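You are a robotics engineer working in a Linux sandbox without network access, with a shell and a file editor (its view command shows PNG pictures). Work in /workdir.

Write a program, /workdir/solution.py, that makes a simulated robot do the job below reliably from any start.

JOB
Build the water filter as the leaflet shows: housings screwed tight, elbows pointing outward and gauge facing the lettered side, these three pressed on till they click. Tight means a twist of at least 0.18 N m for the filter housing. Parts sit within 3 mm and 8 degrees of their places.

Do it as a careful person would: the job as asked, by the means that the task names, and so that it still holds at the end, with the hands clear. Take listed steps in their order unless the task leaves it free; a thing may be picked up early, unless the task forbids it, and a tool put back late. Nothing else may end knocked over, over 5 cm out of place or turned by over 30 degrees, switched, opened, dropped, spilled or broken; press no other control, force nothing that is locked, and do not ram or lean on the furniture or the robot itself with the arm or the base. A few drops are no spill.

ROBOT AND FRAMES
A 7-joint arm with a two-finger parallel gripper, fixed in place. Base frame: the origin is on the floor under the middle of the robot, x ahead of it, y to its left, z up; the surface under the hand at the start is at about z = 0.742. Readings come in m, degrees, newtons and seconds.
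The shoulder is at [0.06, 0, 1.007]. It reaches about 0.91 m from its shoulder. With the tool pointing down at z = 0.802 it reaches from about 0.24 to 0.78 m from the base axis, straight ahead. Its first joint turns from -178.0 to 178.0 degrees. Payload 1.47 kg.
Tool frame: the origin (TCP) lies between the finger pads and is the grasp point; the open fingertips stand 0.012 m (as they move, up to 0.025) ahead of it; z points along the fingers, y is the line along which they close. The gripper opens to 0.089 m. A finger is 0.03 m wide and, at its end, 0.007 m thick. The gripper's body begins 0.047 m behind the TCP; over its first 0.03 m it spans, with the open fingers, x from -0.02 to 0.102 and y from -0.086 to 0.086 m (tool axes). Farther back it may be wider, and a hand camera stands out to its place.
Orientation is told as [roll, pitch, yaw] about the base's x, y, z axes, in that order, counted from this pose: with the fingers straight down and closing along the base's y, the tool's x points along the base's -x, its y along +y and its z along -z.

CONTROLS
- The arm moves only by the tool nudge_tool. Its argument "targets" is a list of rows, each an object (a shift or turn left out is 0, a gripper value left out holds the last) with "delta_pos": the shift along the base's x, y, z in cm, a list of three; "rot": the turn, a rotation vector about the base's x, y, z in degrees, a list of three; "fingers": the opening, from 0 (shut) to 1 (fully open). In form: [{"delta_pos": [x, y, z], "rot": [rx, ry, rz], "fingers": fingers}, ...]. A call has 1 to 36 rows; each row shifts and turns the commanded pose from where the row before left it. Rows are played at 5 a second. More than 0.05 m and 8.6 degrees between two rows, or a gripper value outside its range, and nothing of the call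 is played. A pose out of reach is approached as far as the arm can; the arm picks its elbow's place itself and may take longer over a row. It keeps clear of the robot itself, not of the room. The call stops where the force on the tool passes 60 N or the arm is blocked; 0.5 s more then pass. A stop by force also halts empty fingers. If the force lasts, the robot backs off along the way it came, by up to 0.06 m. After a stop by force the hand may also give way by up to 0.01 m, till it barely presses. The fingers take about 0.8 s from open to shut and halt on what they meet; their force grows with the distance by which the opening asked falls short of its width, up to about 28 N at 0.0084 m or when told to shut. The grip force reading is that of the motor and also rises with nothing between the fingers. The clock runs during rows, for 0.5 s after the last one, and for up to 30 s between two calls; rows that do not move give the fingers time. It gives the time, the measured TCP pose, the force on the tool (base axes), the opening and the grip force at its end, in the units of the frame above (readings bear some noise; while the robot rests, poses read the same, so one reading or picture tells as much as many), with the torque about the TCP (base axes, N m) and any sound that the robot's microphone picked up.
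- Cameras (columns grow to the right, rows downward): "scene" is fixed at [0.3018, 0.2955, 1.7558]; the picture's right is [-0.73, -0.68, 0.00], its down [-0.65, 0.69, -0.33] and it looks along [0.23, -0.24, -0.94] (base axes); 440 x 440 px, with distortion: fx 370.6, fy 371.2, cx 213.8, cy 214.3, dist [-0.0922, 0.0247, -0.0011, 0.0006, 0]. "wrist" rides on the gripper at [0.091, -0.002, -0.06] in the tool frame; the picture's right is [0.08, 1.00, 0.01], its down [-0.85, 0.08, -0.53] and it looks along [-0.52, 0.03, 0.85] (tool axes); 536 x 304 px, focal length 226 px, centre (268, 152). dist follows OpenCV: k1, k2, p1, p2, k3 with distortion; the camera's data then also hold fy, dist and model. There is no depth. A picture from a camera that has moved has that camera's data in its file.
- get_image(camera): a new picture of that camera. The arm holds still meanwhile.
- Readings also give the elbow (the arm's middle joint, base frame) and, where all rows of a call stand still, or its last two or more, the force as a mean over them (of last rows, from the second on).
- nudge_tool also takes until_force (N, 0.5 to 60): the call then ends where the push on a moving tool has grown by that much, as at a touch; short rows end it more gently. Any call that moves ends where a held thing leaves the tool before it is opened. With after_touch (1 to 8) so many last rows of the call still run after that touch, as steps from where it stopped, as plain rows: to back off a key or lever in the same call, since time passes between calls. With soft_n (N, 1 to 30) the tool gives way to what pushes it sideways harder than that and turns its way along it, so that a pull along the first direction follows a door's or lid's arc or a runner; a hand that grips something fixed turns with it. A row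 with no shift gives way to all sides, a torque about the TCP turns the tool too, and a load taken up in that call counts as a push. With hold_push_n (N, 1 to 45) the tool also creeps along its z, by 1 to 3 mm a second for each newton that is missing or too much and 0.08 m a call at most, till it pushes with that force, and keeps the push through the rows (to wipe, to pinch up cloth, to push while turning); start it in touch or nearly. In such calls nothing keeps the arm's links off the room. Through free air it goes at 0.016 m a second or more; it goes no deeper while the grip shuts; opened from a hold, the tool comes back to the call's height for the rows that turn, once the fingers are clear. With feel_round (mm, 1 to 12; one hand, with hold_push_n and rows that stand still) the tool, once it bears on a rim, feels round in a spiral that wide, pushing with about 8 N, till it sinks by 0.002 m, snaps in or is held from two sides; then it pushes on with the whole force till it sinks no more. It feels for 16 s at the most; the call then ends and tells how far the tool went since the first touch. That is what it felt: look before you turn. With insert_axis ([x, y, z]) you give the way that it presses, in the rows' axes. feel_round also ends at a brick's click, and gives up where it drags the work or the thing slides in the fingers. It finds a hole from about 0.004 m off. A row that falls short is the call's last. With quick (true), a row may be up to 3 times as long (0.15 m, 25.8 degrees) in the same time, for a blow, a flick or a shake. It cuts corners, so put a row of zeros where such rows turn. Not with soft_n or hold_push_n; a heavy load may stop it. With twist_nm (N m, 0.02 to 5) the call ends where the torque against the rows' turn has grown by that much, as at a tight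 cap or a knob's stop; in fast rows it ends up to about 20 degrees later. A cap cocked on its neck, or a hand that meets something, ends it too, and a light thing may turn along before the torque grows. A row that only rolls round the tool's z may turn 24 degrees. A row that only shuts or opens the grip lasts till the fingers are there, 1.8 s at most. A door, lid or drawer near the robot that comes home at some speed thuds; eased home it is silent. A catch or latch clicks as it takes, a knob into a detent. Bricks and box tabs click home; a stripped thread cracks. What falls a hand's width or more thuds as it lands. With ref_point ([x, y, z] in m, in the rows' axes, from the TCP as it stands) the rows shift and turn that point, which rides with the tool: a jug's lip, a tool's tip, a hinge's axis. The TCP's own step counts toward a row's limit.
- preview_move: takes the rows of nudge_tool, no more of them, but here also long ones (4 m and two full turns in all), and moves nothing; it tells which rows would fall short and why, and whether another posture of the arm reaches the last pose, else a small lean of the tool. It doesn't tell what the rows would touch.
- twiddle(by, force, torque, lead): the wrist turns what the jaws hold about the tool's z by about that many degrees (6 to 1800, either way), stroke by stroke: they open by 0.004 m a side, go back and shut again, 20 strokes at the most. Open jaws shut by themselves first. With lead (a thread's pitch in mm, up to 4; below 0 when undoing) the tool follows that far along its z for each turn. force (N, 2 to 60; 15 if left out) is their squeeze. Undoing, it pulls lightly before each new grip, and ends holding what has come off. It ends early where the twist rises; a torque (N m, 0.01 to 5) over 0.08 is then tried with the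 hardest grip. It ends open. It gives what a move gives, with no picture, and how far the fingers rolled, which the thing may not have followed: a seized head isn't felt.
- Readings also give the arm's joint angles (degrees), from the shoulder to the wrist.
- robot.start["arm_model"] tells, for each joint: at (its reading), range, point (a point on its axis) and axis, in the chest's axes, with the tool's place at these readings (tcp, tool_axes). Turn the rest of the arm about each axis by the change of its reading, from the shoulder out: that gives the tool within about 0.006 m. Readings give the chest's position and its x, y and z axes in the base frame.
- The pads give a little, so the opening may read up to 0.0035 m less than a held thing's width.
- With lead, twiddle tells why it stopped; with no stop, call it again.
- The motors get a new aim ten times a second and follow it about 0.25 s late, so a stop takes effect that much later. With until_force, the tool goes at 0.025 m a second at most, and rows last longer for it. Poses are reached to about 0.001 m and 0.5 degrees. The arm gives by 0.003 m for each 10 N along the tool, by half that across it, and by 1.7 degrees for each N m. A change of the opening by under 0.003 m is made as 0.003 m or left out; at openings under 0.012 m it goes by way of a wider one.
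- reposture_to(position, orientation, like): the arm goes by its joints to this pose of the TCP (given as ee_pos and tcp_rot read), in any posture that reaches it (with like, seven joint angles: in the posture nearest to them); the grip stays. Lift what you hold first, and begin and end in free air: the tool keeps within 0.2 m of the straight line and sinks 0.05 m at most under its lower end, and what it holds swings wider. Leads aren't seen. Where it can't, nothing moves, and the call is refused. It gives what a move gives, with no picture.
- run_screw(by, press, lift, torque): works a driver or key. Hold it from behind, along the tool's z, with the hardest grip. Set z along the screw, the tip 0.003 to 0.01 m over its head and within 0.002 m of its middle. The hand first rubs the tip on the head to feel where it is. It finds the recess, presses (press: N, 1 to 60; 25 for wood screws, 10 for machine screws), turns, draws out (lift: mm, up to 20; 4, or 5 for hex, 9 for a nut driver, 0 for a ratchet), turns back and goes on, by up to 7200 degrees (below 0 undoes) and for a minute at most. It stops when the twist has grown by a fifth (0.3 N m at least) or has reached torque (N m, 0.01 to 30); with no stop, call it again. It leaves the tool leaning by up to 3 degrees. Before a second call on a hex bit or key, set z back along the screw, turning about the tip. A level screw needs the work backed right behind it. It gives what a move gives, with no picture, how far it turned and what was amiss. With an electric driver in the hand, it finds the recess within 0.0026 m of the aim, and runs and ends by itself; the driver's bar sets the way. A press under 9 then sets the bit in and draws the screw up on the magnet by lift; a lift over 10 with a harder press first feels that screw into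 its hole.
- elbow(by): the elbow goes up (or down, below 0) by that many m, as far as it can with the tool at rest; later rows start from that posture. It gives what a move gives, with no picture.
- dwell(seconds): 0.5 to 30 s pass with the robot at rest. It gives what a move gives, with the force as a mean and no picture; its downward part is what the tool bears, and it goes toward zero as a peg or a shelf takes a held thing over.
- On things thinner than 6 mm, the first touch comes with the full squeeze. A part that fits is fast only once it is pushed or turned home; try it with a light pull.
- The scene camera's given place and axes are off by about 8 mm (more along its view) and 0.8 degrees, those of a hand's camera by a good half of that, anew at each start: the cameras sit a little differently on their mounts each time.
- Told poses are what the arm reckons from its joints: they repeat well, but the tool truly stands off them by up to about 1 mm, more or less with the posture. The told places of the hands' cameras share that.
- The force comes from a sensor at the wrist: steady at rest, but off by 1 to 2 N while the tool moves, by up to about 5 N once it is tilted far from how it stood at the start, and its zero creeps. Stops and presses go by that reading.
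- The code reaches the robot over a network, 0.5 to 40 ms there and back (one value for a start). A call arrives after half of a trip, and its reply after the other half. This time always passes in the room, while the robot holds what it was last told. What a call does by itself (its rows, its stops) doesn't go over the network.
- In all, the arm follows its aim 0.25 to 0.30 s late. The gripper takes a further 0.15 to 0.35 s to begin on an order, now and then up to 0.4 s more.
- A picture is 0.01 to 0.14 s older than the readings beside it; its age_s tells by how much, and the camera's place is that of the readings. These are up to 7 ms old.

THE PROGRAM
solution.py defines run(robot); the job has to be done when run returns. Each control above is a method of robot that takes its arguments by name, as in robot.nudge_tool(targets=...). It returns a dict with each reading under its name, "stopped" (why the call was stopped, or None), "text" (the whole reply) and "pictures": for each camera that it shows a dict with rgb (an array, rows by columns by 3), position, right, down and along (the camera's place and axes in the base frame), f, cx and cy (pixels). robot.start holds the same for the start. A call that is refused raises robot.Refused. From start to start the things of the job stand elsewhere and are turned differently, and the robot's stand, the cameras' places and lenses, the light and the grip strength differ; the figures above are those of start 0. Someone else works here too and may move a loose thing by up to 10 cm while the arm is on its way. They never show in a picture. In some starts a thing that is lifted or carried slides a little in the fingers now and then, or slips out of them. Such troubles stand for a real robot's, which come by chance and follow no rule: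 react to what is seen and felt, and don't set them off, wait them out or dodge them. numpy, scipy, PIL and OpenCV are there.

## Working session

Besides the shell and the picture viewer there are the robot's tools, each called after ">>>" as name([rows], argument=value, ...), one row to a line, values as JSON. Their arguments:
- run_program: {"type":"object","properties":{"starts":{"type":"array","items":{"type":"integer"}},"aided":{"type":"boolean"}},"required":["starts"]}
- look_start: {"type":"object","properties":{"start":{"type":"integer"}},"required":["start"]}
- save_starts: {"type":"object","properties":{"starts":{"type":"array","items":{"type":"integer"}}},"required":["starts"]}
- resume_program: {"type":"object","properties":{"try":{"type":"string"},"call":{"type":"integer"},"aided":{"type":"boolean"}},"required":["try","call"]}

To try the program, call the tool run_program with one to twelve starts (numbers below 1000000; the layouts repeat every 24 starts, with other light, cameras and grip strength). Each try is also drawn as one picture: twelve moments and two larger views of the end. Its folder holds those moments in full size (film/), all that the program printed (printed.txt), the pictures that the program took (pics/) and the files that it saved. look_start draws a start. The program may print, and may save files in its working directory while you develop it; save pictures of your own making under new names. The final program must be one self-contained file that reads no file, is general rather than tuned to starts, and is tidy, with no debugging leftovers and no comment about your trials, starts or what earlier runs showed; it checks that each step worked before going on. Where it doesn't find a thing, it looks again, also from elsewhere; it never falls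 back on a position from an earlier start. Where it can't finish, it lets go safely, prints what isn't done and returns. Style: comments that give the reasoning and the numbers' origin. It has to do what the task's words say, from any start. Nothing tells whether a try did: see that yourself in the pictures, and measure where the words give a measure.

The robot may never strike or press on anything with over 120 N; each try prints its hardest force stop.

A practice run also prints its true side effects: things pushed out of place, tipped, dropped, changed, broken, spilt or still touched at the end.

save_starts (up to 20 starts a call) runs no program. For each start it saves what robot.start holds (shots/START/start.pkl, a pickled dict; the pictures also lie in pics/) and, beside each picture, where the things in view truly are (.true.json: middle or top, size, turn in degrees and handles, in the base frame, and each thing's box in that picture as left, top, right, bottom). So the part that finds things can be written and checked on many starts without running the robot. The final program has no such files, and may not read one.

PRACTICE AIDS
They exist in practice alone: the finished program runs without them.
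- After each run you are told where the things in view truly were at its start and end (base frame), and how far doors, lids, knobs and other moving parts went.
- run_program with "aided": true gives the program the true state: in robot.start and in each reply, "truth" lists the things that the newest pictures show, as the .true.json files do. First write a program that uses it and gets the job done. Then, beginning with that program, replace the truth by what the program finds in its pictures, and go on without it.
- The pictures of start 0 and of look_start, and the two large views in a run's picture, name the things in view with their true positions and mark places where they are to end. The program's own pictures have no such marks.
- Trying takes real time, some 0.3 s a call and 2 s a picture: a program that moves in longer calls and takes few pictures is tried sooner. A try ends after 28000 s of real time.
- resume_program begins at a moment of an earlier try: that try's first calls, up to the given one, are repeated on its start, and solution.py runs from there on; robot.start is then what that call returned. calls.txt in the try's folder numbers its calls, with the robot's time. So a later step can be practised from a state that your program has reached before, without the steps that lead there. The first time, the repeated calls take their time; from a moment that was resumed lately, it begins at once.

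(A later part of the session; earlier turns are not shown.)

```bash
cd /workdir && cat src/f_job.py
```

```text
# ----------------------------------------------------------------- looking

HOME = pose((0.45, 0.0, 1.06), hand_axes(0))
TABLE_GUESS = 0.742     # as given, to 1 cm; it only begins the search for the head
LOOK_DOWN = hand_axes(0, 28)    # the camera looks 31 degrees toward the fingers
SPREADS = (0.05, 0.09, 0.02)    # half the distance between an overview's two rows, in turn


class Scout:
    """Moves the hand about and keeps the bench up to date by its camera."""

    def __init__(self, robot):
        self.arm = Arm(robot)
        self.mount = np.eye(4)      # the camera's true seat against its told one
        self.bench = None
        self.held, self.grip, self.origin = None, None, None

    def look(self):
        picture = self.arm.robot.get_image(camera='wrist')['pictures']['wrist']
        return View(picture, self.arm.tool, self.arm.opening, self.mount)

    def go_home(self):
        """Rise over everything and come to the middle before turning the hand."""
        arm = self.arm
        arm.rise(max(0.0, 1.0 - arm.tool[2, 3]))
        axes = turn('z', -bearing(arm.tool[:3, 3] - SHOULDER)) @ arm.tool[:3, :3]
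        arm.follow(arm.sweep(pose(HOME[:3, 3], axes)))
        arm.follow(arm.sweep(HOME))
        arm.unwind()

    def travel(self, goal):
        """Go to a pose, passing 25 mm over whatever stands in the way."""
        arm, bench = self.arm, self.bench
        points = hand_points(round(arm.opening, 3))
        if self.held:
            load = scaled(np.linalg.inv(self.grip.tool), bench.size)
            points = np.vstack([points, apply(load, self.held.kind.shape.hull)])
        relief, way = bench.relief(without=[self.held]), arm.sweep(goal)
        for step in way[1:-1]:
            step[1, 3] += bench.overhang(apply(step, points))
        swept = (np.vstack([apply(step, points), wrist_points(step, 0.11)]) for step in way)
        need = np.array([step[2, 3] + max(0.0, 0.025 + relief.shortfall(body, 0.02))
                         for step, body in zip(way, swept)])
        # Climb at once to the greatest height needed; sink a step after the need.
        need = np.maximum.accumulate(need[::-1])[::-1]
        for step, height in zip(way, ndimage.maximum_filter1d(need, 3)):
            step[2, 3] = height
        arm.follow([way[0], *way])
        arm.raise_elbow()
        arm.follow([goal], step=0.02)

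    def hover(self, part, tool):
        """The pose straight over `tool` at which the fingers just clear a part."""
        tips = apply(tool, np.vstack(fingertips(self.arm.opening)))[:, 2].min()
        return shifted(tool, max(0.0, self.bench.hull(part)[:, 2].max() + 0.014 - tips) * UP)

    def views_from(self, places):
        """Pictures straight down, from 10 cm over the tallest parts."""
        views = []
        self.arm.fingers(0)         # shut fingers hide the least
        for x, y in places:
            self.arm.follow(self.arm.sweep(pose((x, y, 1.04), LOOK_DOWN)))
            views.append(self.look())
        return views

    def overview(self, spread):
        """Two rows of pictures from tray to tray; they stand 0.3 m to either side."""
        bench = self.bench
        x, y, _ = np.mean(bench.trays, (0, 1)) if bench.trays else bench.head[:3, 3]
        across = y + np.linspace(-0.29, 0.29, 4)
        return self.views_from([(x - 0.04 - spread, y) for y in across]
                               + [(x - 0.04 + spread, y) for y in across[::-1]])

    def measure_head(self, x):
        """Find the head, feel its height and calibrate the camera on it."""
        arm = self.arm
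        found = [(view, *find_head(view, HEAD, TABLE_GUESS + HEAD_HEIGHT * MM))
                 for view in self.views_from([(x, -0.14), (x, 0.2), (x, 0.03)])]
        _, score, head, size = max(found, key=lambda f: f[1])
        if score < 0.6:
            raise Trouble('the filter head is not to be seen')
        sightings = [(view, frame, own_size) for view, own_score, frame, own_size in found
                     if own_score > 0.85 * score and gap(frame, head) < 0.01]
        middle, behind = apply(scaled(head, size), [0, 25, 0]), bearing(head[:3, 1])
        arm.follow(arm.sweep(pose((*middle[:2], 1.0), hand_axes(behind))))
        for side, tilt, height in ((140, 0, 0.09), (75, 18, 0.16), (-75, 18, 0.16),
                                   (-140, 0, 0.09), (0, 25, 0.12), (0, 0, 0.09)):
            arm.follow(arm.sweep(pose(middle + height * UP, hand_axes(behind + side, tilt))))
            view = self.look()
            frame, score = refit(HEAD, head, size, [view], (7, 7, 3, 0.7, 0.7, 2))
            if score > 0.6:
                sightings.append((view, frame, size))
        if score <= 0.6:
            raise Trouble('the filter head is no longer where it was')
        # The face between the first two dots is bare.
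        bare = apply(scaled(frame, size), [-PITCH / 2, -5, 0]) + tip_reach(0) * UP
        arm.follow([pose(bare + height * UP, hand_axes(behind)) for height in (0.06, 0.025)])
        if not arm.lower(shifted(arm.tool, -0.05 * UP), step=1.4 * MM):
            raise Trouble('the filter head is not to be felt')
        top = arm.tool[2, 3] - tip_reach(0)
        arm.follow([pose((*bare[:2], 1.0), hand_axes(behind))])
        mount, head, size = calibrate(sightings, top)
        if min(agreement(HEAD, head, size, [view])[0] for view, _, _ in sightings) < 0.6:
            raise Trouble('the pictures of the filter head do not agree')
        self.mount, self.bench = mount, Bench(head, size)

    def find(self, kind, count, views):
        """The poses of `count` parts of a kind that are not known yet. They most
        likely stand, and on a tray; elsewhere there is much that may look like them."""
        bench, spots, found = self.bench, self.bench.spots(), []
        for rests, doubt in (([UPRIGHT], 0), (kind.rests, 0.1)):
            if sum(rank > CLEAR for rank, _ in found) < count:
                for score, frame in search(kind, bench.size, views, spots, rests):
                    astray = len(bench.trays) == 2 and not bench.on_tray(frame)
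                    found.append((score - doubt - 0.3 * astray, frame))
                found = apart(found)
        if len(found) < count:
            raise Trouble(f'the {kind.name} is not to be seen')
        return [frame for _, frame in found[:count]]

    def find_parts(self, views):
        """Find the trays and all fifteen parts; gives the cartridges' kinds in
        the order of the head's dots."""
        bench, size = self.bench, self.bench.size
        # The easiest to see come first, as their places are then out of question.
        for kind, count in ((CAP, 3), (HOUSING, 3), (WASHER, 3), (INLET, 1), (GAUGE, 1),
                            (ANY_CARTRIDGE, 3), (OUTLET, 1)):
            frames = self.find(kind, count, views)
            bench.parts += [Part(kind, frame) for frame in frames]
            if kind in (CAP, HOUSING):      # each stand on one of the trays
                inside = np.array([*np.mean(frames, 0)[:2, 3], bench.table + TRAY_RIM])
                bench.trays.append(find_tray(views, inside))
        probe, axis = CARTRIDGES['black'].shape, np.outer(np.arange(0, 70, 2), UP)
        cartridges = [part for part in bench.parts if part.kind is ANY_CARTRIDGE]
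        shades = [shade(views, probe.covered_by(bench.neighbours(part.pose, 0.3, part)),
                        scaled(part.pose, size), axis, 'black') for part in cartridges]
        for part, name in zip(cartridges, colour_names(shades)):
            part.kind = CARTRIDGES[name]
        dots = [shade(views, HEAD, scaled(bench.head, size), dot[None], 'dark') for dot in DOTS]
        return [CARTRIDGES[name] for name in colour_names(dots)]

    def survey(self):
        """Find the whole kit, looking from other places if need be."""
        for x, spread in zip((0.5, 0.44, 0.56), SPREADS):
            try:
                self.go_home()
                self.measure_head(x)
                return self.find_parts(self.overview(spread))
            except Trouble as trouble:
                print(f'Looking again: {trouble}.')
        raise Trouble('the kit was not found complete')

    def take_stock(self, views):
        """Find the head and the loose parts again after something went amiss."""
        bench, size, shape = self.bench, self.bench.size, self.bench.seen_head()
        near = nearest(views, bench.head[:3, 3])
        guesses = [bench.head] + [find_head(view, shape, bench.head[2, 3])[1] for view in near]
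        head, score = max((refit(shape, bench.levelled(guess), size, near, (4, 4, 0, 0, 0, 3))
                           for guess in guesses if guess is not None), key=lambda f: f[1])
        if score < 0.6:
            raise Trouble('the filter head is not to be seen')
        bench.move_head(head)
        for part in bench.parts:
            if part.seat is None and not part.lost:
                near, slack = nearest(views, part.pose[:3, 3]), (4, 4, 0, 0, 0, part.kind.yaw_slack)
                frame, score = fit(bench.seen(part), part.pose, size, near, slack)
                part.pose, part.lost = (part.pose, True) if score < FAIR else (frame, False)
        for part in bench.parts:
            if part.lost:
                self.find_again(part, views)

    def find_again(self, part, views):
        """Look closely where a lost part seems to be, nearby places first."""
        bench, last = self.bench, part.pose
        found = search_any_way(part.kind, bench.size, views, bench.spots())
        for _, frame in sorted(found, key=lambda f: 0.4 * gap(f[1], last) - f[0])[:3]:
            part.pose = frame
            if self.look_closer(part):
                return
        part.pose = last

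    def look_closer(self, part):
        """Find how a part rests near its supposed pose; tells whether it is there.
        That takes several sides: from one, a small part that stands looks much
        like one that lies a little farther off."""
        bench, views = self.bench, []
        middle, relief = bench.hull(part).mean(0), bench.relief()
        self.arm.fingers(0)
        for side in (-100, 0, 100):
            tool = plan_look(bench, relief, middle, side)
            if tool is not None:
                self.travel(tool)
                views.append(self.look())
        part.lost = True
        spots = bench.spots()
        spots = spots[np.linalg.norm((spots - middle)[:, :2], axis=1) < 0.09]
        for _, frame in search_any_way(part.kind, bench.size, views, spots)[:1]:
            part.pose, part.lost, bench.bumps = frame, False, []
        return not part.lost

    def track_head(self, view):
        """The head is loose, so it is found anew in each picture that is acted on."""
        bench = self.bench
        frame, score = refit(bench.seen_head(), bench.head, bench.size, [view],
                             (3, 3, 0.3, 0.1, 0.1, 3))
        if score < 0.6:
            raise Trouble('the filter head is no longer where it was')
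        if gap(frame, bench.head) < 2 * MM:     # within one picture's error
            frame = 0.65 * frame + 0.35 * bench.head
        bench.move_head(frame)

    def track_loose(self, part, view):
        """Check a part where it was last seen, and refine its pose."""
        size, rock = self.bench.size, 0 if part.stands else 3
        frame, score = refit(self.bench.seen(part), part.pose, size, [view],
                             (4, 4, 0.3, rock, rock, part.kind.yaw_slack))
        if score < WEAK:
            part.lost = True
            raise Trouble(f'the {part.kind.name} is no longer where it was')
        part.pose = right_way_round(part.kind, frame, size, [view])

    def track_load(self, view, slack):
        """The held part's pose and agreement, with the slack counted at the pads."""
        bench, part = self.bench, self.held
        part.pose = view.tool @ np.linalg.inv(self.grip.tool)
        pads = view.tool @ pose((tip_reach(self.grip.width) - 0.008) * UP)
        return refit(bench.seen(part), part.pose, bench.size, [view], slack, pads)

    def check_load(self, view, limit):
        """One picture shows that the load has slid, but hardly how far along the
        line of sight. So a part that has is put down and taken afresh; a small
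        difference is the pictures' error, and is split between them. Only a tall
        part, seen along different lines at its two ends, shows how it has sunk."""
        part = self.held
        frame, score = self.track_load(view, (4, 0.5, 4 * (part.kind.height > 50), 0, 3, 0))
        if score < WEAK or gap(frame, part.pose) > limit:
            raise Trouble(f'the {part.kind.name} has slid in the fingers')
        part.pose = shifted(part.pose, (frame - part.pose)[:3, 3] * [0.5, 0.5, 1])
        self.grip = self.grip._replace(tool=np.linalg.inv(part.pose) @ view.tool)


# ---------------------------------------------------------------- handling

class Handler(Scout):
    """Picks parts up, and turns them until they can be mounted."""

    def approach(self, part, grip):
        """Look at a part from just above; tells whether the grip still suits it."""
        planned = part.pose
        if abs(self.arm.joints[2]) > 60:    # the upper arm has wound itself up
            self.go_home()
        self.arm.fingers(grip.width + PLAY)
        self.travel(self.hover(part, planned @ grip.tool))
        self.track_loose(part, self.look())
        return close(planned, part.pose, 4 * MM, 12)

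    def take(self, part, grip):
        """Close the fingers on a part that the hand is over."""
        arm, goal = self.arm, part.pose @ grip.tool
        arm.go(self.hover(part, goal))
        if arm.lower(goal, step=3 * MM):
            if arm.tool[2, 3] > goal[2, 3] + 2.5 * MM:
                self.bench.bumps += [apply(arm.tool, tip) for tip in fingertips(arm.opening)]
                raise Trouble(f'the fingers met something at the {part.kind.name}')
            arm.rise(1.5 * MM)
        # Some 6 N hold the rubber washer and leave its hole nearly round.
        arm.fingers(grip.width - 2.8 * MM if part.kind is WASHER else 0)
        if not arm.holds or abs(arm.opening - grip.width) > 4.5 * MM:
            arm.fingers(grip.width + PLAY)
            part.lost = True
            raise Trouble(f'the fingers missed the {part.kind.name}')
        self.held, self.origin, self.bench.bumps = part, part.pose, []
        # The fingers have centred the part between them; the picture shows the rest.
        higher = (arm.tool - goal)[2, 3] * part.pose[2, :3]
        self.grip = grip._replace(tool=shifted(grip.tool, higher))
        frame, _ = self.track_load(self.look(), (0.6, 0.3, 0, 0, 0, 0))
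        self.grip = grip._replace(tool=np.linalg.inv(frame) @ arm.tool)

    def let_go(self, part, frame):
        """Leave a part at the given pose and rise clear of it."""
        part.pose, self.held = frame, None
        self.arm.fingers(self.arm.opening + 0.01)
        self.arm.go(self.hover(part, self.arm.aim))
< truncated lines 284-295 >
...f):
        """Empty the hand without dropping or lifting anything, and take it away."""
        arm = self.arm
        arm.play(STILL + STILL)     # fingers that have lost their load need time to shut
        if self.held and arm.holds:
            self.park()
        elif self.held:
            part, self.held = self.held, None
            part.pose, part.lost = arm.tool @ np.linalg.inv(self.grip.tool), part.seat is None
        elif arm.holds:
            arm.fingers(arm.opening + PLAY)
        self.go_home()

    def drag_clear(self, part):
        """Draw a part that the fingers can't get round into the open."""
        arm = self.arm
        arm.fingers(0.045)
        tool, shift = plan_dragging(self.bench, part, arm.opening)
        self.travel(shifted(tool, 0.02 * UP))
        arm.lower(shifted(tool, -0.008 * UP), step=MM)
        push = shifted(arm.aim, -4 / STIFFNESS * UP)
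        arm.play(rows_along([arm.aim, push, shifted(push, shift)], 2 * MM), until_force=15)
        arm.rise(0.025)

    def make_room(self, part):
        """Set aside what keeps the hand from a part, or else move the part itself."""
        for other in in_the_way(self.bench, part):
            grip = plan_grip(self.bench, other, other_grips)
            if grip:
                if self.approach(other, grip):
                    self.take(other, grip)
                    self.park(away_from=part)
                return
        self.drag_clear(part)

    def fetch(self, part, over):
        """Get a part into the hand by a grip that can bring it to the pose `over`."""
        bench, hemmed_in = self.bench, False
        for _ in range(12):
            grip = plan_grip(bench, part, useful_grips, over if part.stands else None)
            final = grip and part.stands
            grip = grip or plan_grip(bench, part, other_grips)
            if not grip:
                if hemmed_in:       # by a close look too
                    self.make_room(part)
                if not self.look_closer(part):
                    raise Trouble(f'the {part.kind.name} is no longer where it was')
            elif self.approach(part, grip):
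                self.take(part, grip)
                if final:
                    return
                self.park()
            hemmed_in = not grip
        raise Trouble(f'the {part.kind.name} does not come to stand right')


# ---------------------------------------------------------------- building

# Where else to try when a part meets its peg's top, in mm along and across the
# line of sight. A picture tells least along that line, so it comes first.
OFFSETS = ((0, 0), (1.5, 0), (-1.5, 0), (0, 1.5), (0, -1.5), (3, 0), (-3, 0))
ATTEMPTS = 9
THREAD_PITCH = 3.0      # mm, by how far a housing sinks in one turn
TIGHT = 0.22            # N m: the 0.18 asked for, with room for the sensor's error


class Step:
    """One part of the leaflet, with its seat in the head's millimetres."""

    def __init__(self, kind, at, yaw=0):
        self.kind, self.seat = kind, pose(at, turn('z', yaw))
        self.offsets = itertools.cycle(OFFSETS)
        self.part, self.checked, self.setbacks = None, False, 0

    @property
    def done(self):
        return self.checked and self.part.seat is self.seat


def leaflet(cartridges):
    """The leaflet's steps in its order."""
    # The sockets farthest from a part's tray come first, so that nothing is
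    # carried over what has just been mounted.
    sockets = list(zip(SOCKETS, cartridges))
    return ([Step(WASHER, at) for at, _ in sockets[::-1]]
            + [Step(kind, at + 9 * UP) for at, kind in sockets[::-1]]
            + [Step(CAP, at + 94 * UP) for at, _ in sockets[::-1]]
            + [Step(HOUSING, at) for at, _ in sockets]
            + [Step(INLET, INLET_PIN, 180), Step(OUTLET, OUTLET_PIN), Step(GAUGE, GAUGE_PIN, -90)])


class Builder(Handler):
    """Puts the filter together."""

    @contextlib.contextmanager
    def listening(self, part):
        """A push fit is fast if a click is heard meanwhile."""
        clicks = self.arm.clicks
        try:
            yield
        finally:
            part.fast |= part.kind.side is not None and self.arm.clicks > clicks

    def line_up(self, seat, height):
        """Hold the load's foot `height` mm over its seat, by a picture of both."""
        arm, bench = self.arm, self.bench

        def goal():
            return shifted(bench.on_head(seat) @ self.grip.tool, height * bench.size * UP)

        for _ in range(4):
            if gap(goal(), arm.tool) > 0.015:
                self.travel(goal())
            elif arm.lower(goal(), step=4 * MM):
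                raise Trouble(f'the {self.held.kind.name} met something over its seat')
            view = self.look()
            self.check_load(view, 2.6 * MM)
            self.track_head(view)
            if close(goal(), arm.tool, 3 * MM, 3):
                return
        raise Trouble(f'the {self.held.kind.name} does not come to rest over its seat')

    def put_on(self, seat, offsets):
        """Slide the held part over its peg and leave it there."""
        arm, bench, part = self.arm, self.bench, self.held
        kind, size = part.kind, bench.size
        turned = facing(kind, seat, self.grip)
        if kind.hollow:
            self.line_up(turned, kind.entry)
        for offset in itertools.islice(offsets, len(OFFSETS)):
            self.line_up(turned, kind.peg + 14)
            home = bench.on_head(turned) @ self.grip.tool
            home = shifted(home, turn('z', heading_of(home)) @ [*offset, 0] * MM)
            arm.go(shifted(home, (kind.peg + 5) * size * UP))
            # A close fit rubs with up to 8 N as it centres itself.
            with self.listening(part):
                arm.lower(shifted(home, (kind.short - 3) * size * UP), limit=10, step=MM)
            if part.fast or arm.tool[2, 3] - home[2, 3] < size * (kind.peg + kind.short) / 2:
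                if kind is WASHER:
                    self.check_load(self.look(), 4 * MM)
                part.seat = seat
                self.let_go(part, shifted(bench.on_head(seat), kind.short * size * UP))
                return
            arm.rise(0.008)
        raise Trouble(f'the {kind.name} does not go onto its seat')

    def height_over_seat(self, part, view):
        """How many mm a part on its peg is short of its seat, or None if it
        isn't on it. Since the peg centres it, one picture gives that to 0.5 mm."""
        bench, kind = self.bench, part.kind
        part.pose = seat = bench.on_head(part.seat)
        if kind is WASHER:
            height = washer_height(view, scaled(seat, bench.size))
            part.pose = shifted(seat, (height or 0) * bench.size * UP)
            return height
        frame, score = refit(bench.seen(part), seat, bench.size, [view],
                             (0.4, 0.4, 4, 0, 0, kind.yaw_slack))
        frame = right_way_round(kind, frame, bench.size, [view])
        # Of the 8 degrees allowed, 2 are left for the picture's error.
        if score < WEAK or not close(seat, frame, 3 * MM, 6):
            return None
        part.pose = frame
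        return (frame - seat)[2, 3] / bench.size

    def inspect(self, part):
        """Look at a part on its peg, if need be from several places; gives its
        height over the seat, with the hand left above it."""
        bench, kind = self.bench, part.kind
        grip = useful_grips(kind, bench.size, UPRIGHT)[0]
        if self.arm.opening < grip.width:
            self.arm.fingers(grip.width + PLAY)
        for yaw, higher in ((0, 0), (0, 0.03), (12, 0.06)):
            tool = bench.on_head(yawed(facing(kind, part.seat, grip), yaw)) @ grip.tool
            self.travel(shifted(self.hover(part, tool), higher * UP))
            view = self.look()
            self.track_head(view)
            height = self.height_over_seat(part, view)
            if height is not None:
                return height
        if not part.fast:
            part.seat, part.lost = None, True
        raise Trouble(f'the {kind.name} does not sit right')

    def press_on(self, part, newtons):
        """Push on a part's top with the fingertips; in a grip it would slide."""
        arm, bench = self.arm, self.bench
        arm.fingers(0.018 if part.kind is WASHER else 0)    # astride the spigot, or shut
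        axes = hand_axes(heading_of(arm.tool))
        top = apply(scaled(bench.on_head(part.seat), bench.size), part.kind.height * UP)
        # 3 mm toward the camera keep the wrist off the housings.
        home = pose(top + tip_reach(0) * UP + 3 * MM * axes[:, 0], axes)
        arm.go(shifted(self.hover(part, home), -6 * MM * UP))
        with self.listening(part):
            if not arm.lower(shifted(home, -5 * MM * UP), step=MM):
                part.seat, part.lost = None, True
                raise Trouble(f'the {part.kind.name} is not to be felt')
            with Press(arm) as press:
                press.build_up(newtons)
        arm.rise(0.014)

    def settle(self, part):
        """See that a washer, a cartridge or a cap is all the way down."""
        if self.inspect(part) > 2:
            self.press_on(part, 20)
            if self.inspect(part) > 2.5:
                part.seat = None
                raise Trouble(f'the {part.kind.name} sticks on its way down')

    def click_home(self, part):
        """Press on a push fit, unless it has clicked as it was put on."""
        self.inspect(part)
        if not part.fast:
            self.press_on(part, 50)     # the hardest fits take about 42 N
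        if not part.fast:
            height = self.inspect(part)
            if height > 2 * part.kind.short:    # surely loose, so it can be taken off again
                part.seat = None
            if height > part.kind.short / 3:
                raise Trouble(f'the {part.kind.name} does not click')

    def screw_down(self, part):
        """Turn a housing that stands on its thread until it is tight. The thread
        has 2.3 turns, which is four strokes of the wrist."""
        arm, size = self.arm, self.bench.size
        knob = standing_grips(HOUSING, size, [0], [0])[0]
        self.inspect(part)
        for _ in range(7):
            foot = part.pose[:3, 3] + 2 * MM * UP
            start = pose(foot, turn('z', bearing(foot - SHOULDER) + 140)) @ knob.tool
            arm.follow(arm.sweep(self.hover(part, start)))
            if arm.lower(start, step=4 * MM):
                raise Trouble('the fingers met something at a filter housing')
            arm.play(STILL)
            zero, part.fast = arm.twist, True
            arm.fingers(0)
            # It runs free with 0.02 N m; the hand sinks with the thread.
            lead = -THREAD_PITCH * size * 10 / 360 * UP
            tight = arm.play([row(lead, -10 * UP)] * 26, twist_nm=0.07) and self.tighten(zero)
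            self.let_go(part, part.pose)
            height = self.inspect(part)
            if tight and height < 2.5:
                return
            if height > (HOUSING.peg + HOUSING.short) / 2:
                part.seat, part.fast = None, False
                raise Trouble('a filter housing does not take its thread')
        raise Trouble('a filter housing does not come down tight')

    def tighten(self, zero):
        """The last 30 degrees, in which the seal takes 0.15 to 0.3 N m; tells whether
        the twist was enough. By itself the head would turn along at 0.25 N m; pushed
        onto the table with 22 N it stands twice that. The steps are small because
        the thread ends at a hard stop, where a degree adds 0.6 N m."""
        twists = []
        with Press(self.arm) as press:
            press.build_up(22)
            for _ in range(60):
                self.arm.play([row(rotation=-0.7 * UP)] + STILL)
                twists.append(self.arm.twist - zero)
                if twists[-1] > np.clip(min(twists[-4:]) + 0.08, 0.3, 0.42):
                    break
        return max(twists) > TIGHT

    def mount_part(self, step):
        """Do a step, or what is left of it."""
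        bench, kind = self.bench, step.kind
        step.checked = False
        if step.part is None or step.part.seat is not step.seat:
            step.part = min((p for p in bench.parts if p.kind is kind and p.seat is None),
                            key=lambda p: p.lost + gap(p.pose, bench.head))
            if step.part.lost:
                raise Trouble(f'the {kind.name} is not to be seen')
            self.fetch(step.part, bench.on_head(shifted(step.seat, kind.entry * UP)))
            self.put_on(step.seat, step.offsets)
        if kind is HOUSING:
            self.screw_down(step.part)
        elif kind.side is None:
            self.settle(step.part)
        else:
            self.click_home(step.part)
        step.checked = True

    def recover(self, step):
        """Empty the hand and see how things are after a setback in a step."""
        bench = self.bench
        over_seat = gap(self.arm.tool, bench.on_head(step.seat)) < 0.02
        if over_seat and self.held and self.held is step.part:
            step.part.seat = step.seat      # if it has fallen here, then onto its peg
        self.withdraw()
        views = self.overview(SPREADS[step.setbacks % len(SPREADS)])
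        self.take_stock(views)
        # What fell may have knocked a cartridge or a cap off its seat.
        for part in bench.uppermost():
            near = nearest(views, part.pose[:3, 3])
            _, score = fit(bench.seen(part), part.pose, bench.size, near, (1, 1, 1, 0, 0, 0))
            if score < CLEAR and not part.fast and part is not step.part:
                self.settle(part)

    def build(self, steps):
        """Work through the steps, always at the first that is not done."""
        amiss = False
        while step := next((step for step in steps if not step.done), None):
            try:
                if amiss:
                    self.recover(step)
                self.mount_part(step)
                amiss = False
            except Trouble as trouble:
                amiss, step.setbacks = True, step.setbacks + 1
                # After three knocks, something unseen must be in the arm's way.
                if step.setbacks == ATTEMPTS or self.arm.knocks > 2:
                    raise
                print(f'Trying again: {trouble}.')

    def stand_clear(self):
        for _ in range(3):
            with contextlib.suppress(Trouble):
                self.withdraw()
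                return
        print('Not done: the hand could not be taken clear.')


def run(robot):
    builder = Builder(robot)
    steps = leaflet(CARTRIDGES.values())
    try:
        steps = leaflet(builder.survey())
        builder.build(steps)
        print('The filter is built.')
    except Trouble as trouble:
        left = ', '.join(step.kind.name for step in steps if not step.done)
        print(f'Not done: {trouble}. Still to mount: {left}.')
    finally:
        builder.stand_clear()
```

```bash
cd /workdir && cat src/d_arm.py; cat dev/tw; cat dev/build.sh
```

```text
# --------------------------------------------------------------------- arm

SHOULDER = np.array([0.06, 0.0, 1.007])
STIFFNESS = 1900.0      # N/m: what the arm and its servos give under a push from below
STILL = [{}, {}]        # rows that let the arm settle and give a mean force


def leftward(tool):
    """The level direction across the arm when its elbow is up."""
    return unit(np.cross(UP, tool[:3, 3] - 0.247 * tool[:3, 2] - SHOULDER))


def wrist_at(tool):
    """By the arm model the wrist lies 0.247 m behind the TCP and 0.076 m inward."""
    return tool[:3, 3] - 0.247 * tool[:3, 2] + 0.076 * unit(np.cross(leftward(tool), tool[:3, 2]))


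def wrist_points(tool, depth):
    """The wrist's underside. It is 0.055 m thick around its middle, and its
    bracket stands out 0.1 m: sideways while the elbow is up, else downward too."""
    return wrist_at(tool) + np.vstack([circle(r, -depth, 20) for r in (0.02, 0.06, 0.1)])


def wrist_angle(tool):
    """The last joint's angle when the elbow is straight up."""
    return wrap(bearing(tool[:3, 3] - SHOULDER) - heading_of(tool))


def row(shift=(0, 0, 0), rotation=(0, 0, 0)):
    return {'delta_pos': [100 * float(s) for s in shift], 'rot': [float(r) for r in rotation]}


def rows_along(poses, step=0.035):
    rows = []
    for a, b in zip(poses, poses[1:]):
        shift, rotation = (b - a)[:3, 3], turn_between(a, b)
        count = int(max(np.linalg.norm(shift) / step, np.linalg.norm(rotation) / 8.4)) + 1
        rows += [row(shift / count, rotation / count)] * count
    return rows


class Arm:
    """The robot's controls and its latest readings."""

    def __init__(self, robot):
        self.robot, self.state = robot, robot.start
        # Rows move the commanded pose. The measured one scatters about it by
        # 0.4 mm, so moves are planned from a copy of the commanded one.
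        self.aim = self.tool
        self.clicks, self.knocks = 0, 0

    @property
    def tool(self):
        return pose(self.state['ee_pos'], turn('xyz', self.state['tcp_rot']) @ hand_axes(180))

    @property
    def opening(self):
        return self.state['gripper_width']

    @property
    def holds(self):
        """Whether the fingers press on something other than each other."""
        return self.state['grip_force'] > 1.5 and self.opening > 3 * MM

    @property
    def force(self):
        return np.array(self.state.get('mean force', self.state['contact_force']))

    @property
    def twist(self):
        return self.state['ft_torque'][2]

    @property
    def joints(self):
        return self.state['joint angles']

    @property
    def swing(self):
        return abs((self.state['elbow'] - SHOULDER) @ leftward(self.tool))

    def play(self, rows, **options):
        """Play any number of rows; gives the reason for a stop, if any."""
        for first in range(0, len(rows), 36):
            try:
                self.state = self.robot.nudge_tool(targets=rows[first:first + 36], **options)
            except self.robot.Refused as refusal:
                raise Trouble(f'a move was refused ({refusal})') from refusal
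            self.clicks += any(word in str(self.state.get('heard')) for word in ('snap', 'click'))
            if self.state['stopped']:
                self.aim = self.tool
                if 'left the tool' in self.state['stopped']:
                    raise Trouble('a part slipped out of the fingers')
                return self.state['stopped']
        for done in rows:
            self.aim = pose(self.aim[:3, 3] + np.divide(done.get('delta_pos', 0), 100),
                            spin(done.get('rot', (0, 0, 0))) @ self.aim[:3, :3])
        return None

    def follow(self, poses, step=0.035):
        """Move through free air; after a stop, back off along the way."""
        way = [self.aim, *poses]
        stopped = self.play(rows_along(way, step) + STILL)
        if stopped:
            self.knocks += 1
            passed = np.argmin([np.linalg.norm(each - self.tool) for each in poses])
            self.play(rows_along([self.aim, *way[passed::-1][:4]], step) + STILL)
            raise Trouble(f'a move was stopped ({stopped})')
        # Let the copy drift toward the readings, lest errors add up.
        miss, twist = (self.tool - self.aim)[:3, 3], turn_between(self.aim, self.tool)
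        share = 0.35 if np.linalg.norm(miss) < 1.5 * MM and np.linalg.norm(twist) < 1 else 1
        self.aim = pose(self.aim[:3, 3] + share * miss, spin(share * twist) @ self.aim[:3, :3])
        if np.linalg.norm(miss) > 0.015:
            raise Trouble('a pose is out of reach')

    def go(self, goal):
        """A short and gentle move."""
        self.follow([goal], step=0.012)

    def rise(self, height):
        self.go(shifted(self.aim, height * UP))

    def lower(self, goal, limit=3.5, step=2 * MM):
        """Go toward a pose until something is touched; tells whether it was.
        A stop takes 0.3 s, so 2 mm a row add about 5 N to the limit."""
        return bool(self.play(rows_along([self.aim, goal], step), until_force=limit))

    def fingers(self, opening):
        self.play([{'fingers': float(np.clip(opening / WIDEST, 0, 1))}] + STILL)

    def sweep(self, goal):
        """Poses on the straight way to a goal, with the hand turning the way
        round that the last joint allows. It stops at 175 degrees, and the
        swing of the elbow makes up for some more."""
        start = self.aim
        first = self.joints[6] + wrap(wrist_angle(start) - self.joints[6])
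        last = first + wrap(wrist_angle(goal) - first)
        if abs(last) > 188:
            last = wrap(last)
        yaw = bearing(goal[:3, 3] - SHOULDER) - bearing(start[:3, 3] - SHOULDER) + first - last
        rest = turn_between(start, pose(axes=turn('z', -yaw)) @ goal)
        count = int(max(gap(start, goal) / 0.025, (abs(yaw) + np.linalg.norm(rest)) / 8)) + 1
        return [pose(start[:3, 3] + t * (goal - start)[:3, 3],
                     turn('z', t * yaw) @ spin(t * rest) @ start[:3, :3])
                for t in np.linspace(0, 1, count + 1)]

    def raise_elbow(self):
        """The elbow keeps any sideways swing that it has taken on. Near the last
        joint's end that swing is needed; elsewhere it is undone."""
        if self.swing > 0.05 and abs(wrist_angle(self.tool)) < 150:
            with contextlib.suppress(self.robot.Refused):
                self.state = self.robot.elbow(by=0.3)
                self.aim = self.tool

    def unwind(self):
        """Take on the plain posture with the elbow up; this needs free air."""
        if self.swing > 0.05 or abs(self.joints[2]) > 30:
            like = [bearing(self.tool[:3, 3] - SHOULDER), 0, 0, 110, 0, 70, wrist_angle(self.tool)]
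            with contextlib.suppress(self.robot.Refused):
                self.state = self.robot.reposture_to(
                    position=self.state['ee_pos'], orientation=self.state['tcp_rot'],
                    like=[float(angle) for angle in like])
                self.aim = self.tool


class Press:
    """A push straight down, from a hand that just touches.

    The bending arm turns half of a plain push into a sideways one, which
    would drag the loose head. So the push is built up in steps that cancel
    the sideways force, and it is taken back along the same line."""

    def __init__(self, arm):
        arm.play(STILL)
        self.arm, self.zero = arm, arm.force
        self.travel, self.clicks = np.zeros(3), arm.clicks
        # Measured: 0.38 mm toward the shoulder for each mm down pushes straight.
        self.slant = 0.38 * unit((SHOULDER - arm.tool[:3, 3]) * [1, 1, 0])

    def __enter__(self):
        return self

    def __exit__(self, *_):
        self.arm.play([row(-self.travel / 6)] * 6 + STILL)

    @property
    def force(self):
        return self.arm.force - self.zero

    def build_up(self, newtons):
        """Push until the force is reached or something clicks."""
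        for _ in range(25):
            if self.arm.clicks > self.clicks or self.force[2] > newtons - 1:
                return
            down = min(2.5 * MM, (newtons - self.force[2]) / STIFFNESS)
            aside = np.clip(0.2 * MM * self.force * [1, 1, 0], -1.5 * MM, 1.5 * MM)
            shift = down * (self.slant - UP) + aside
            self.travel += shift
            if self.arm.play([row(shift)] + STILL + STILL):
                return


#!/usr/bin/env python
# twist traces of tightening: tw RUNPREFIX
import sys,glob,re
for d in sorted(glob.glob(f'/workdir/runs/{sys.argv[1]}*')):
    for t in open(d+'/log.txt').read().split('\n  tighten')[1:]:
        t=t[:t.index('\n   tight')]; T=[round(100*eval(m)[2]) for m in re.findall(r' T (\[.*?\])',t)]
        print(d[-7:],len(T),*T[:6],'..',*T[-12:])
#!/bin/sh
cd /workdir; cat src/*.py > solution.py; for f in "$@"; do cat dev/$f.py >> solution.py; done; python -c "import solution"
```

```bash
cd /workdir && cat src/a_geometry.py src/b_shapes.py; sed -n 278,298p src/f_job.py
```

```text
"""Builds the three-stage water filter in the order of its leaflet: seat washers,
cartridges by the colours of the head's dots, end caps, housings screwed tight,
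then both elbows and the gauge pressed on till they click.

Everything is found by the hand camera, which is first calibrated on the head.
Each part is a small model of cylinders whose outline is fitted to the pictures:
on its tray, in the fingers and on its seat. A relief of the table decides on
grips and on the height of each way. When a check fails, the hand is emptied,
the table is looked over, and the step goes on from what is seen.
"""
import contextlib
import functools
import itertools
from collections import namedtuple
from dataclasses import dataclass

import cv2
import numpy as np
from scipy import ndimage
from scipy.optimize import least_squares
from scipy.spatial.transform import Rotation

MM = 0.001
UP = np.array([0.0, 0.0, 1.0])


class Trouble(Exception):
    """A step did not work out; the message says which."""


# ---------------------------------------------------------------- geometry

def pose(position=(0, 0, 0), axes=None):
    out = np.eye(4)
    out[:3, 3] = position
    if axes is not None:
        out[:3, :3] = axes
    return out


def turn(axis, degrees):
    return Rotation.from_euler(axis, degrees, degrees=True).as_matrix()


def spin(vector):
    return Rotation.from_rotvec(vector, degrees=True).as_matrix()


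def turn_between(a, b):
    """The rotation vector (degrees, base axes) that takes pose a to pose b."""
    return Rotation.from_matrix(b[:3, :3] @ a[:3, :3].T).as_rotvec(degrees=True)


def apply(frame, points):
    return np.asarray(points, float) @ frame[:3, :3].T + frame[:3, 3]


def shifted(frame, shift):
    return pose(shift) @ frame


def yawed(frame, degrees):
    return frame @ pose(axes=turn('z', degrees))


def scaled(frame, size):
    """A frame that also takes a shape's millimetres to metres."""
    return frame @ np.diag([size, size, size, 1.0])


def circle(radius, height, count):
    a = np.linspace(0, 2 * np.pi, count, endpoint=False)
    return np.c_[radius * np.cos(a), radius * np.sin(a), np.full(count, height)]


def unit(v):
    return v / np.maximum(np.linalg.norm(v, axis=-1, keepdims=True), 1e-12)


def wrap(degrees):
    return (degrees + 180.0) % 360.0 - 180.0


def bearing(v):
    return np.degrees(np.arctan2(v[1], v[0]))


def lean(frame):
    """Degrees between a frame's z and the vertical."""
    return np.degrees(np.arccos(np.clip(frame[2, 2], -1, 1)))


def gap(a, b):
    """Level distance between two poses."""
    return np.linalg.norm(a[:2, 3] - b[:2, 3])


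def close(a, b, distance, degrees):
    return gap(a, b) < distance and np.linalg.norm(turn_between(a, b)) < degrees


def hand_axes(heading, tilt=0.0):
    """Tool axes with the fingers down and the camera on the side `heading`.
    A positive tilt raises the camera's side."""
    return turn('z', heading) @ turn('y', -tilt) @ np.diag([1.0, -1.0, -1.0])


def heading_of(tool):
    """The camera's side, taken from the closing line, which stays level."""
    return wrap(bearing(tool[:3, 1]) + 90.0)


# ------------------------------------------------------------------ shapes
# Every part is a few cylinders. The sizes are millimetres, measured on a kit
# whose sockets are 85 mm apart. A kit is larger or smaller as a whole, so the
# socket spacing that the camera finds scales all of them. A part's origin is
# the middle of its foot, z is up, and x is where a spout or a dial points.

Solid = namedtuple('Solid', 'colour radius low high bore frame')

# Where two colours meet, the earlier one in this list describes the edge.
# 'hidden' only covers other things; 'pale' is white in shade, which may look
# brighter or darker than its ground; 'dark' is a mark on the head, and 'bevel'
# one of the head's rounded edges.
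COLOURS = ['hidden', 'hole', 'dark', 'red', 'green', 'blue', 'orange', 'brass', 'cream',
           'black', 'white', 'pale', 'bevel', 'none']
HIDDEN, NONE = COLOURS.index('hidden'), COLOURS.index('none')


def solid(colour, radius, low, high, at=(0, 0, 0), level=False, bore=0.0):
    """A cylinder or tube, upright or (level) along x."""
    return Solid(COLOURS.index(colour), radius, low, high, bore,
                 pose(at, turn('y', 90 if level else 0)))


def inside_circle(start, way, radius):
    """The stretch of each ray that lies within `radius` of the z axis."""
    a = (way[:, :2] ** 2).sum(1) + 1e-12
    b = way[:, :2] @ start[:2]
    square = b * b - a * (start[:2] @ start[:2] - radius ** 2)
    root = np.where(square > 0, np.sqrt(abs(square)), -np.inf)
    return (-b - root) / a, (-b + root) / a


def contours(s, eye):
    """Points about 2.5 mm apart on a solid's rims and flanks, with tangents."""
    axes = s.frame[:3, :3]
    flat = s.high - s.low < 0.5
    for r, z in itertools.product({s.radius, s.bore or s.radius},
                                  {s.high, s.high if flat else s.low}):
        rim = circle(r, z, max(32, int(2.5 * r)))
        yield apply(s.frame, rim), unit(np.cross(UP, rim)) @ axes.T
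    e = (eye - s.frame[:3, 3]) @ axes
    half = np.arccos(min(1.0, s.radius / np.hypot(e[0], e[1])))
    z = np.arange(s.low + 1, s.high - 0.5, 2.5)
    for a in np.arctan2(e[1], e[0]) + np.array([-half, half]):
        foot = s.radius * np.array([np.cos(a), np.sin(a), 0])
        yield apply(s.frame, foot + np.outer(z, UP)), np.tile(axes[:, 2], (len(z), 1))


class Shape:
    """Solids and straight edges, and the outline that they show to an eye."""

    def __init__(self, solids, lines=()):
        self.solids, self.lines = list(solids), lines

    def colour_at(self, eye, points):
        """The first colour met on the ray from the eye through each point."""
        nearest = np.full(len(points), np.inf)
        colour = np.full(len(points), NONE)
        for s in self.solids:
            start = (eye - s.frame[:3, 3]) @ s.frame[:3, :3]
            way = (points - eye) @ s.frame[:3, :3] + 1e-9
            ends = (np.array([[s.low], [s.high]]) - start[2]) / way[:, 2]
            enter, leave = inside_circle(start, way, s.radius)
            enter = np.maximum(enter, ends.min(0))
            leave = np.minimum(leave, ends.max(0))
            if s.bore:
                first, last = inside_circle(start, way, s.bore)
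                enter = np.where((first < enter) & (enter < last), last, enter)
            if s.colour == HIDDEN:
                leave = np.minimum(leave, 1)        # it only counts in front
            hit = (enter < leave) & (enter < nearest)
            nearest[hit], colour[hit] = enter[hit], s.colour
        return colour

    def outline(self, eye):
        """Where the colour changes as seen from the eye: points, directions
        out of the describing colour, and that colour."""
        points, tangents = map(np.vstack, zip(*(
            contour for s in self.solids if s.colour != HIDDEN for contour in contours(s, eye))))
        out = unit(np.cross(tangents, points - eye))
        a, b = self.colour_at(eye, np.vstack([points - 0.1 * out,
                                              points + 0.1 * out])).reshape(2, -1)
        out[b < a] *= -1
        colour = np.minimum(a, b)
        keep = (a != b) & (colour != HIDDEN)
        parts = [(points[keep], out[keep], colour[keep])]
        for start, end in self.lines:
            line = np.linspace(start, end, int(np.linalg.norm(end - start) / 6))[1:-1]
            line = line[self.colour_at(eye, line) == NONE]
            parts.append((line, unit(np.cross(end - start, line - eye)),
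                          np.full(len(line), COLOURS.index('bevel'))))
        return [np.concatenate(column) for column in zip(*parts)]

    def hull(self):
        """Points all over the solids' flanks, in rings at most 4 mm apart."""
        return np.vstack([apply(s.frame, circle(s.radius, z, 24)) for s in self.solids
                          for z in np.linspace(s.low, s.high, int(s.high - s.low) // 4 + 2)])

    def covered_by(self, others):
        """This shape among other (shape, frame in this one's) that hide it."""
        covers = [s._replace(colour=HIDDEN, radius=s.radius + 1, bore=max(s.bore - 1, 0),
                             frame=frame @ s.frame)
                  for shape, frame in others for s in shape.solids]
        return Shape(self.solids + covers, self.lines)


# The head: origin at the middle dot on its top face; seen from the lettered
# side, x runs to the right and y away, toward the sockets.
PITCH = 85.0
DOTS = np.array([[-PITCH, 0, 0], [0, 0, 0], [PITCH, 0, 0]])
SOCKETS = DOTS + [0, 41.5, 0]
INLET_PIN, GAUGE_PIN, OUTLET_PIN = PINS = np.array(
    [[-123.5, -15.7, 0], [42.5, -17.7, 0], [123.5, -15.7, 0]])
CORNERS = np.array([[-141.5, -35.2, 0], [141.5, -35.2, 0],
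                    [141.5, 81.6, 0], [-141.5, 81.6, 0]])
HEAD_HEIGHT, COLLAR_TOP, SPIGOT_TOP, PIN_TOP = 31.5, 11.7, 26.0, 13.0
TRAY_FLOOR, TRAY_RIM = 4 * MM, 14 * MM      # over the table, for any kit

PEGS = ([solid('hidden', 6.5, 0, SPIGOT_TOP, at) for at in SOCKETS]
        + [solid('hidden', 5, 0, PIN_TOP, at) for at in PINS])
FITTINGS = Shape(PEGS + [solid('hidden', 23, 0, COLLAR_TOP, at, bore=20.1) for at in SOCKETS])
# A collar's mouth shows as a shaded disc in a bright rim.
HEAD = Shape([solid('dark', 8.3, 0, 0.01, at) for at in DOTS]
             + [solid('dark', 20.1, COLLAR_TOP, COLLAR_TOP + 0.01, at) for at in SOCKETS] + PEGS,
             list(zip(CORNERS, np.roll(CORNERS, -1, 0))))

UPRIGHT, ON_SIDE, UPSIDE_DOWN = np.eye(3), turn('x', 90), turn('x', 180)


@dataclass(eq=False)
class Kind:
    name: str
    shape: Shape
    keys: list              # (colour, point) pairs by which it is first noticed
    rests: list             # the ways in which it can lie, other than upright
    tips: float             # the fingertips' height over its foot when it stands
    waist: float            # where along its axis it is taken when it lies
    peg: float              # how far over its seat it meets what it goes onto
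    short: float = 0.0      # how far over its seat the fingers leave it
    hollow: float = 0.0     # the height of what comes to stand inside it
    side: float = None      # unless it is round: the camera's side when it is mounted
    twin: np.ndarray = None     # a turn after which it has nearly the same silhouette

    @property
    def height(self):
        return self.shape.hull[:, 2].max()

    @property
    def entry(self):
        """From how far over its seat it goes straight down."""
        return max(self.peg, self.hollow) + 14

    @property
    def yaw_slack(self):
        return 0 if self.side is None else 6


def cartridge(name, colour, lid='pale'):
    shape = Shape([solid('hole', 6.5, -0.1, 0), solid('pale', 18.4, 0, 7),
                   solid(colour, 18, 7, 77.2), solid('pale', 18.4, 77.2, 83.7),
                   solid(lid, 18.5, 83.7, 83.8), solid(lid, 7.4, 83.8, 92.5)])
    keys = [('white', (0, 0, 84))] + [(colour, (0, 0, 40))] * (colour != 'pale')
    return Kind(name, shape, keys, [ON_SIDE], tips=55, waist=55, peg=17,
                twin=pose((0, 0, 84), UPSIDE_DOWN))


def elbow(name, body, lid, side):
    # Held from spout to back: gripped across the spout, the hand would
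    # stand where the end housing is.
    shape = Shape([solid(body, 10.15, 0, 32.2), solid(lid, 9.55, 32.2, 32.8),
                   solid(body, 7.65, 5, 19.8, (0, 0, 23.5), level=True)])
    return Kind(name, shape, [(lid, (0, 0, 28))], [ON_SIDE, ON_SIDE.T],
                tips=12, waist=18, peg=PIN_TOP, short=1.6, side=side)


WASHER = Kind('seat washer', Shape([solid('red', 16.5, 0.3, 8.5), solid('hole', 6.3, 8.5, 8.6)]),
              [('red', (11, 0, 4.5))], [turn('x', 30), turn('x', 60), ON_SIDE],
              tips=1.5, waist=9, peg=SPIGOT_TOP, short=COLLAR_TOP - 1.5)
CAP = Kind('end cap', Shape([solid('hole', 7.6, -0.1, 0), solid('green', 13.75, 0, 12.4),
                             solid('green', 12.8, 12.4, 13.4)]),
           [('green', (0, 0, 7))], [turn('x', 30), ON_SIDE],
           tips=2.5, waist=10, peg=8, twin=pose((0, 0, 13.4), UPSIDE_DOWN))
HOUSING = Kind('filter housing',
               Shape([solid('blue', 29, 0, 15), solid('hidden', 27, 15, 110.5),
                      solid('blue', 28, 110.5, 114.5), solid('blue', 23, 114.5, 117),
                      solid('blue', 18.4, 117, 132.7)]),
               [('blue', (0, 0, 120))], [ON_SIDE],
               tips=120, waist=75, peg=12, short=7, hollow=107)
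GAUGE = Kind('pressure gauge',
             Shape([solid('brass', 11.4, 0, 17),
                    solid('black', 19.5, -8.9, 8.9, (0, 0, 38.5), level=True),
                    solid('white', 17.7, 8.9, 9, (0, 0, 38.5), level=True)]),
             [('black', (-4, 0, 52)), ('brass', (0, 0, 7))],
             [turn('y', 92), turn('y', -92), turn('x', 78), turn('x', -78)],
             tips=22, waist=36, peg=PIN_TOP, short=1.6, side=0, twin=pose(axes=turn('z', 180)))
ANY_CARTRIDGE = cartridge('cartridge', 'pale', 'white')
CARTRIDGES = {'cream': cartridge('sediment cartridge', 'cream'),
              'black': cartridge('carbon cartridge', 'black'),
              'orange': cartridge('softener cartridge', 'orange')}
INLET = elbow('inlet elbow', 'blue', 'blue', 90)
OUTLET = elbow('outlet elbow', 'pale', 'white', -90)


# The hand, in metres and tool axes.
WIDEST, HALF_FINGER = 0.089, 0.015


def tip_reach(opening):
    """How far the fingertips stand ahead of the TCP. They swing on 55 mm
    links, from the given 12 mm when open to 25 mm when shut."""
    return np.sqrt(0.055 ** 2 - (opening / 2 - 0.009) ** 2) - 0.030


def finger_boxes(opening):
    """Two corners each of the fingers' ends, their shanks and their links."""
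    x, y, z = HALF_FINGER, opening / 2, tip_reach(opening)
    one = np.array([[[-x, y, z - 0.014], [x, y + 0.007, z]],
                    [[-x, y, z - 0.045], [x, y + 0.014, z - 0.014]],
                    [[-0.02, y, -0.06], [0.02, y + 0.042, z - 0.042]]])
    return np.vstack([one, one * [1, -1, 1]])


def fingertips(opening):
    """The eight corners of each finger's end."""
    return [list(itertools.product(*box.T)) for box in finger_boxes(opening)[::3]]


@functools.lru_cache(64)
def hand_points(opening):
    """Points that fill the fingers, the body with its camera, and the wrist."""
    body = [[-0.02, -0.086, -0.077], [0.102, 0.086, -0.044]]
    wrist = [[-0.04, -0.05, -0.29], [0.06, 0.05, -0.077]]
    points = []
    for low, high in [*finger_boxes(opening), np.array(body), np.array(wrist)]:
        counts = np.clip(abs(high - low) // 0.007 + 1, 2, 9).astype(int)
        points += itertools.product(*map(np.linspace, low, high, counts))
    return np.array(points)



    def let_go(self, part, frame):
        """Leave a part at the given pose and rise clear of it."""
        part.pose, self.held = frame, None
        self.arm.fingers(self.arm.opening + 0.01)
        self.arm.go(self.hover(part, self.arm.aim))

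    def park(self, away_from=None):
        """Put the held part down on a free place of a tray, or else back where it was."""
        self.held.seat = None
        place = plan_parking(self.bench, self.held, self.grip, away_from)
        if place is None or self.arm.knocks > 1:
            place = self.origin
        self.travel(shifted(place @ self.grip.tool, 0.025 * UP))
        self.arm.lower(shifted(place @ self.grip.tool, -0.012 * UP), step=1.4 * MM)
        self.let_go(self.held, place)

    def withdraw(self):
        """Empty the hand without dropping or lifting anything, and take it away."""
        arm = self.arm
        arm.play(STILL + STILL)     # fingers that have lost their load need time to shut
```

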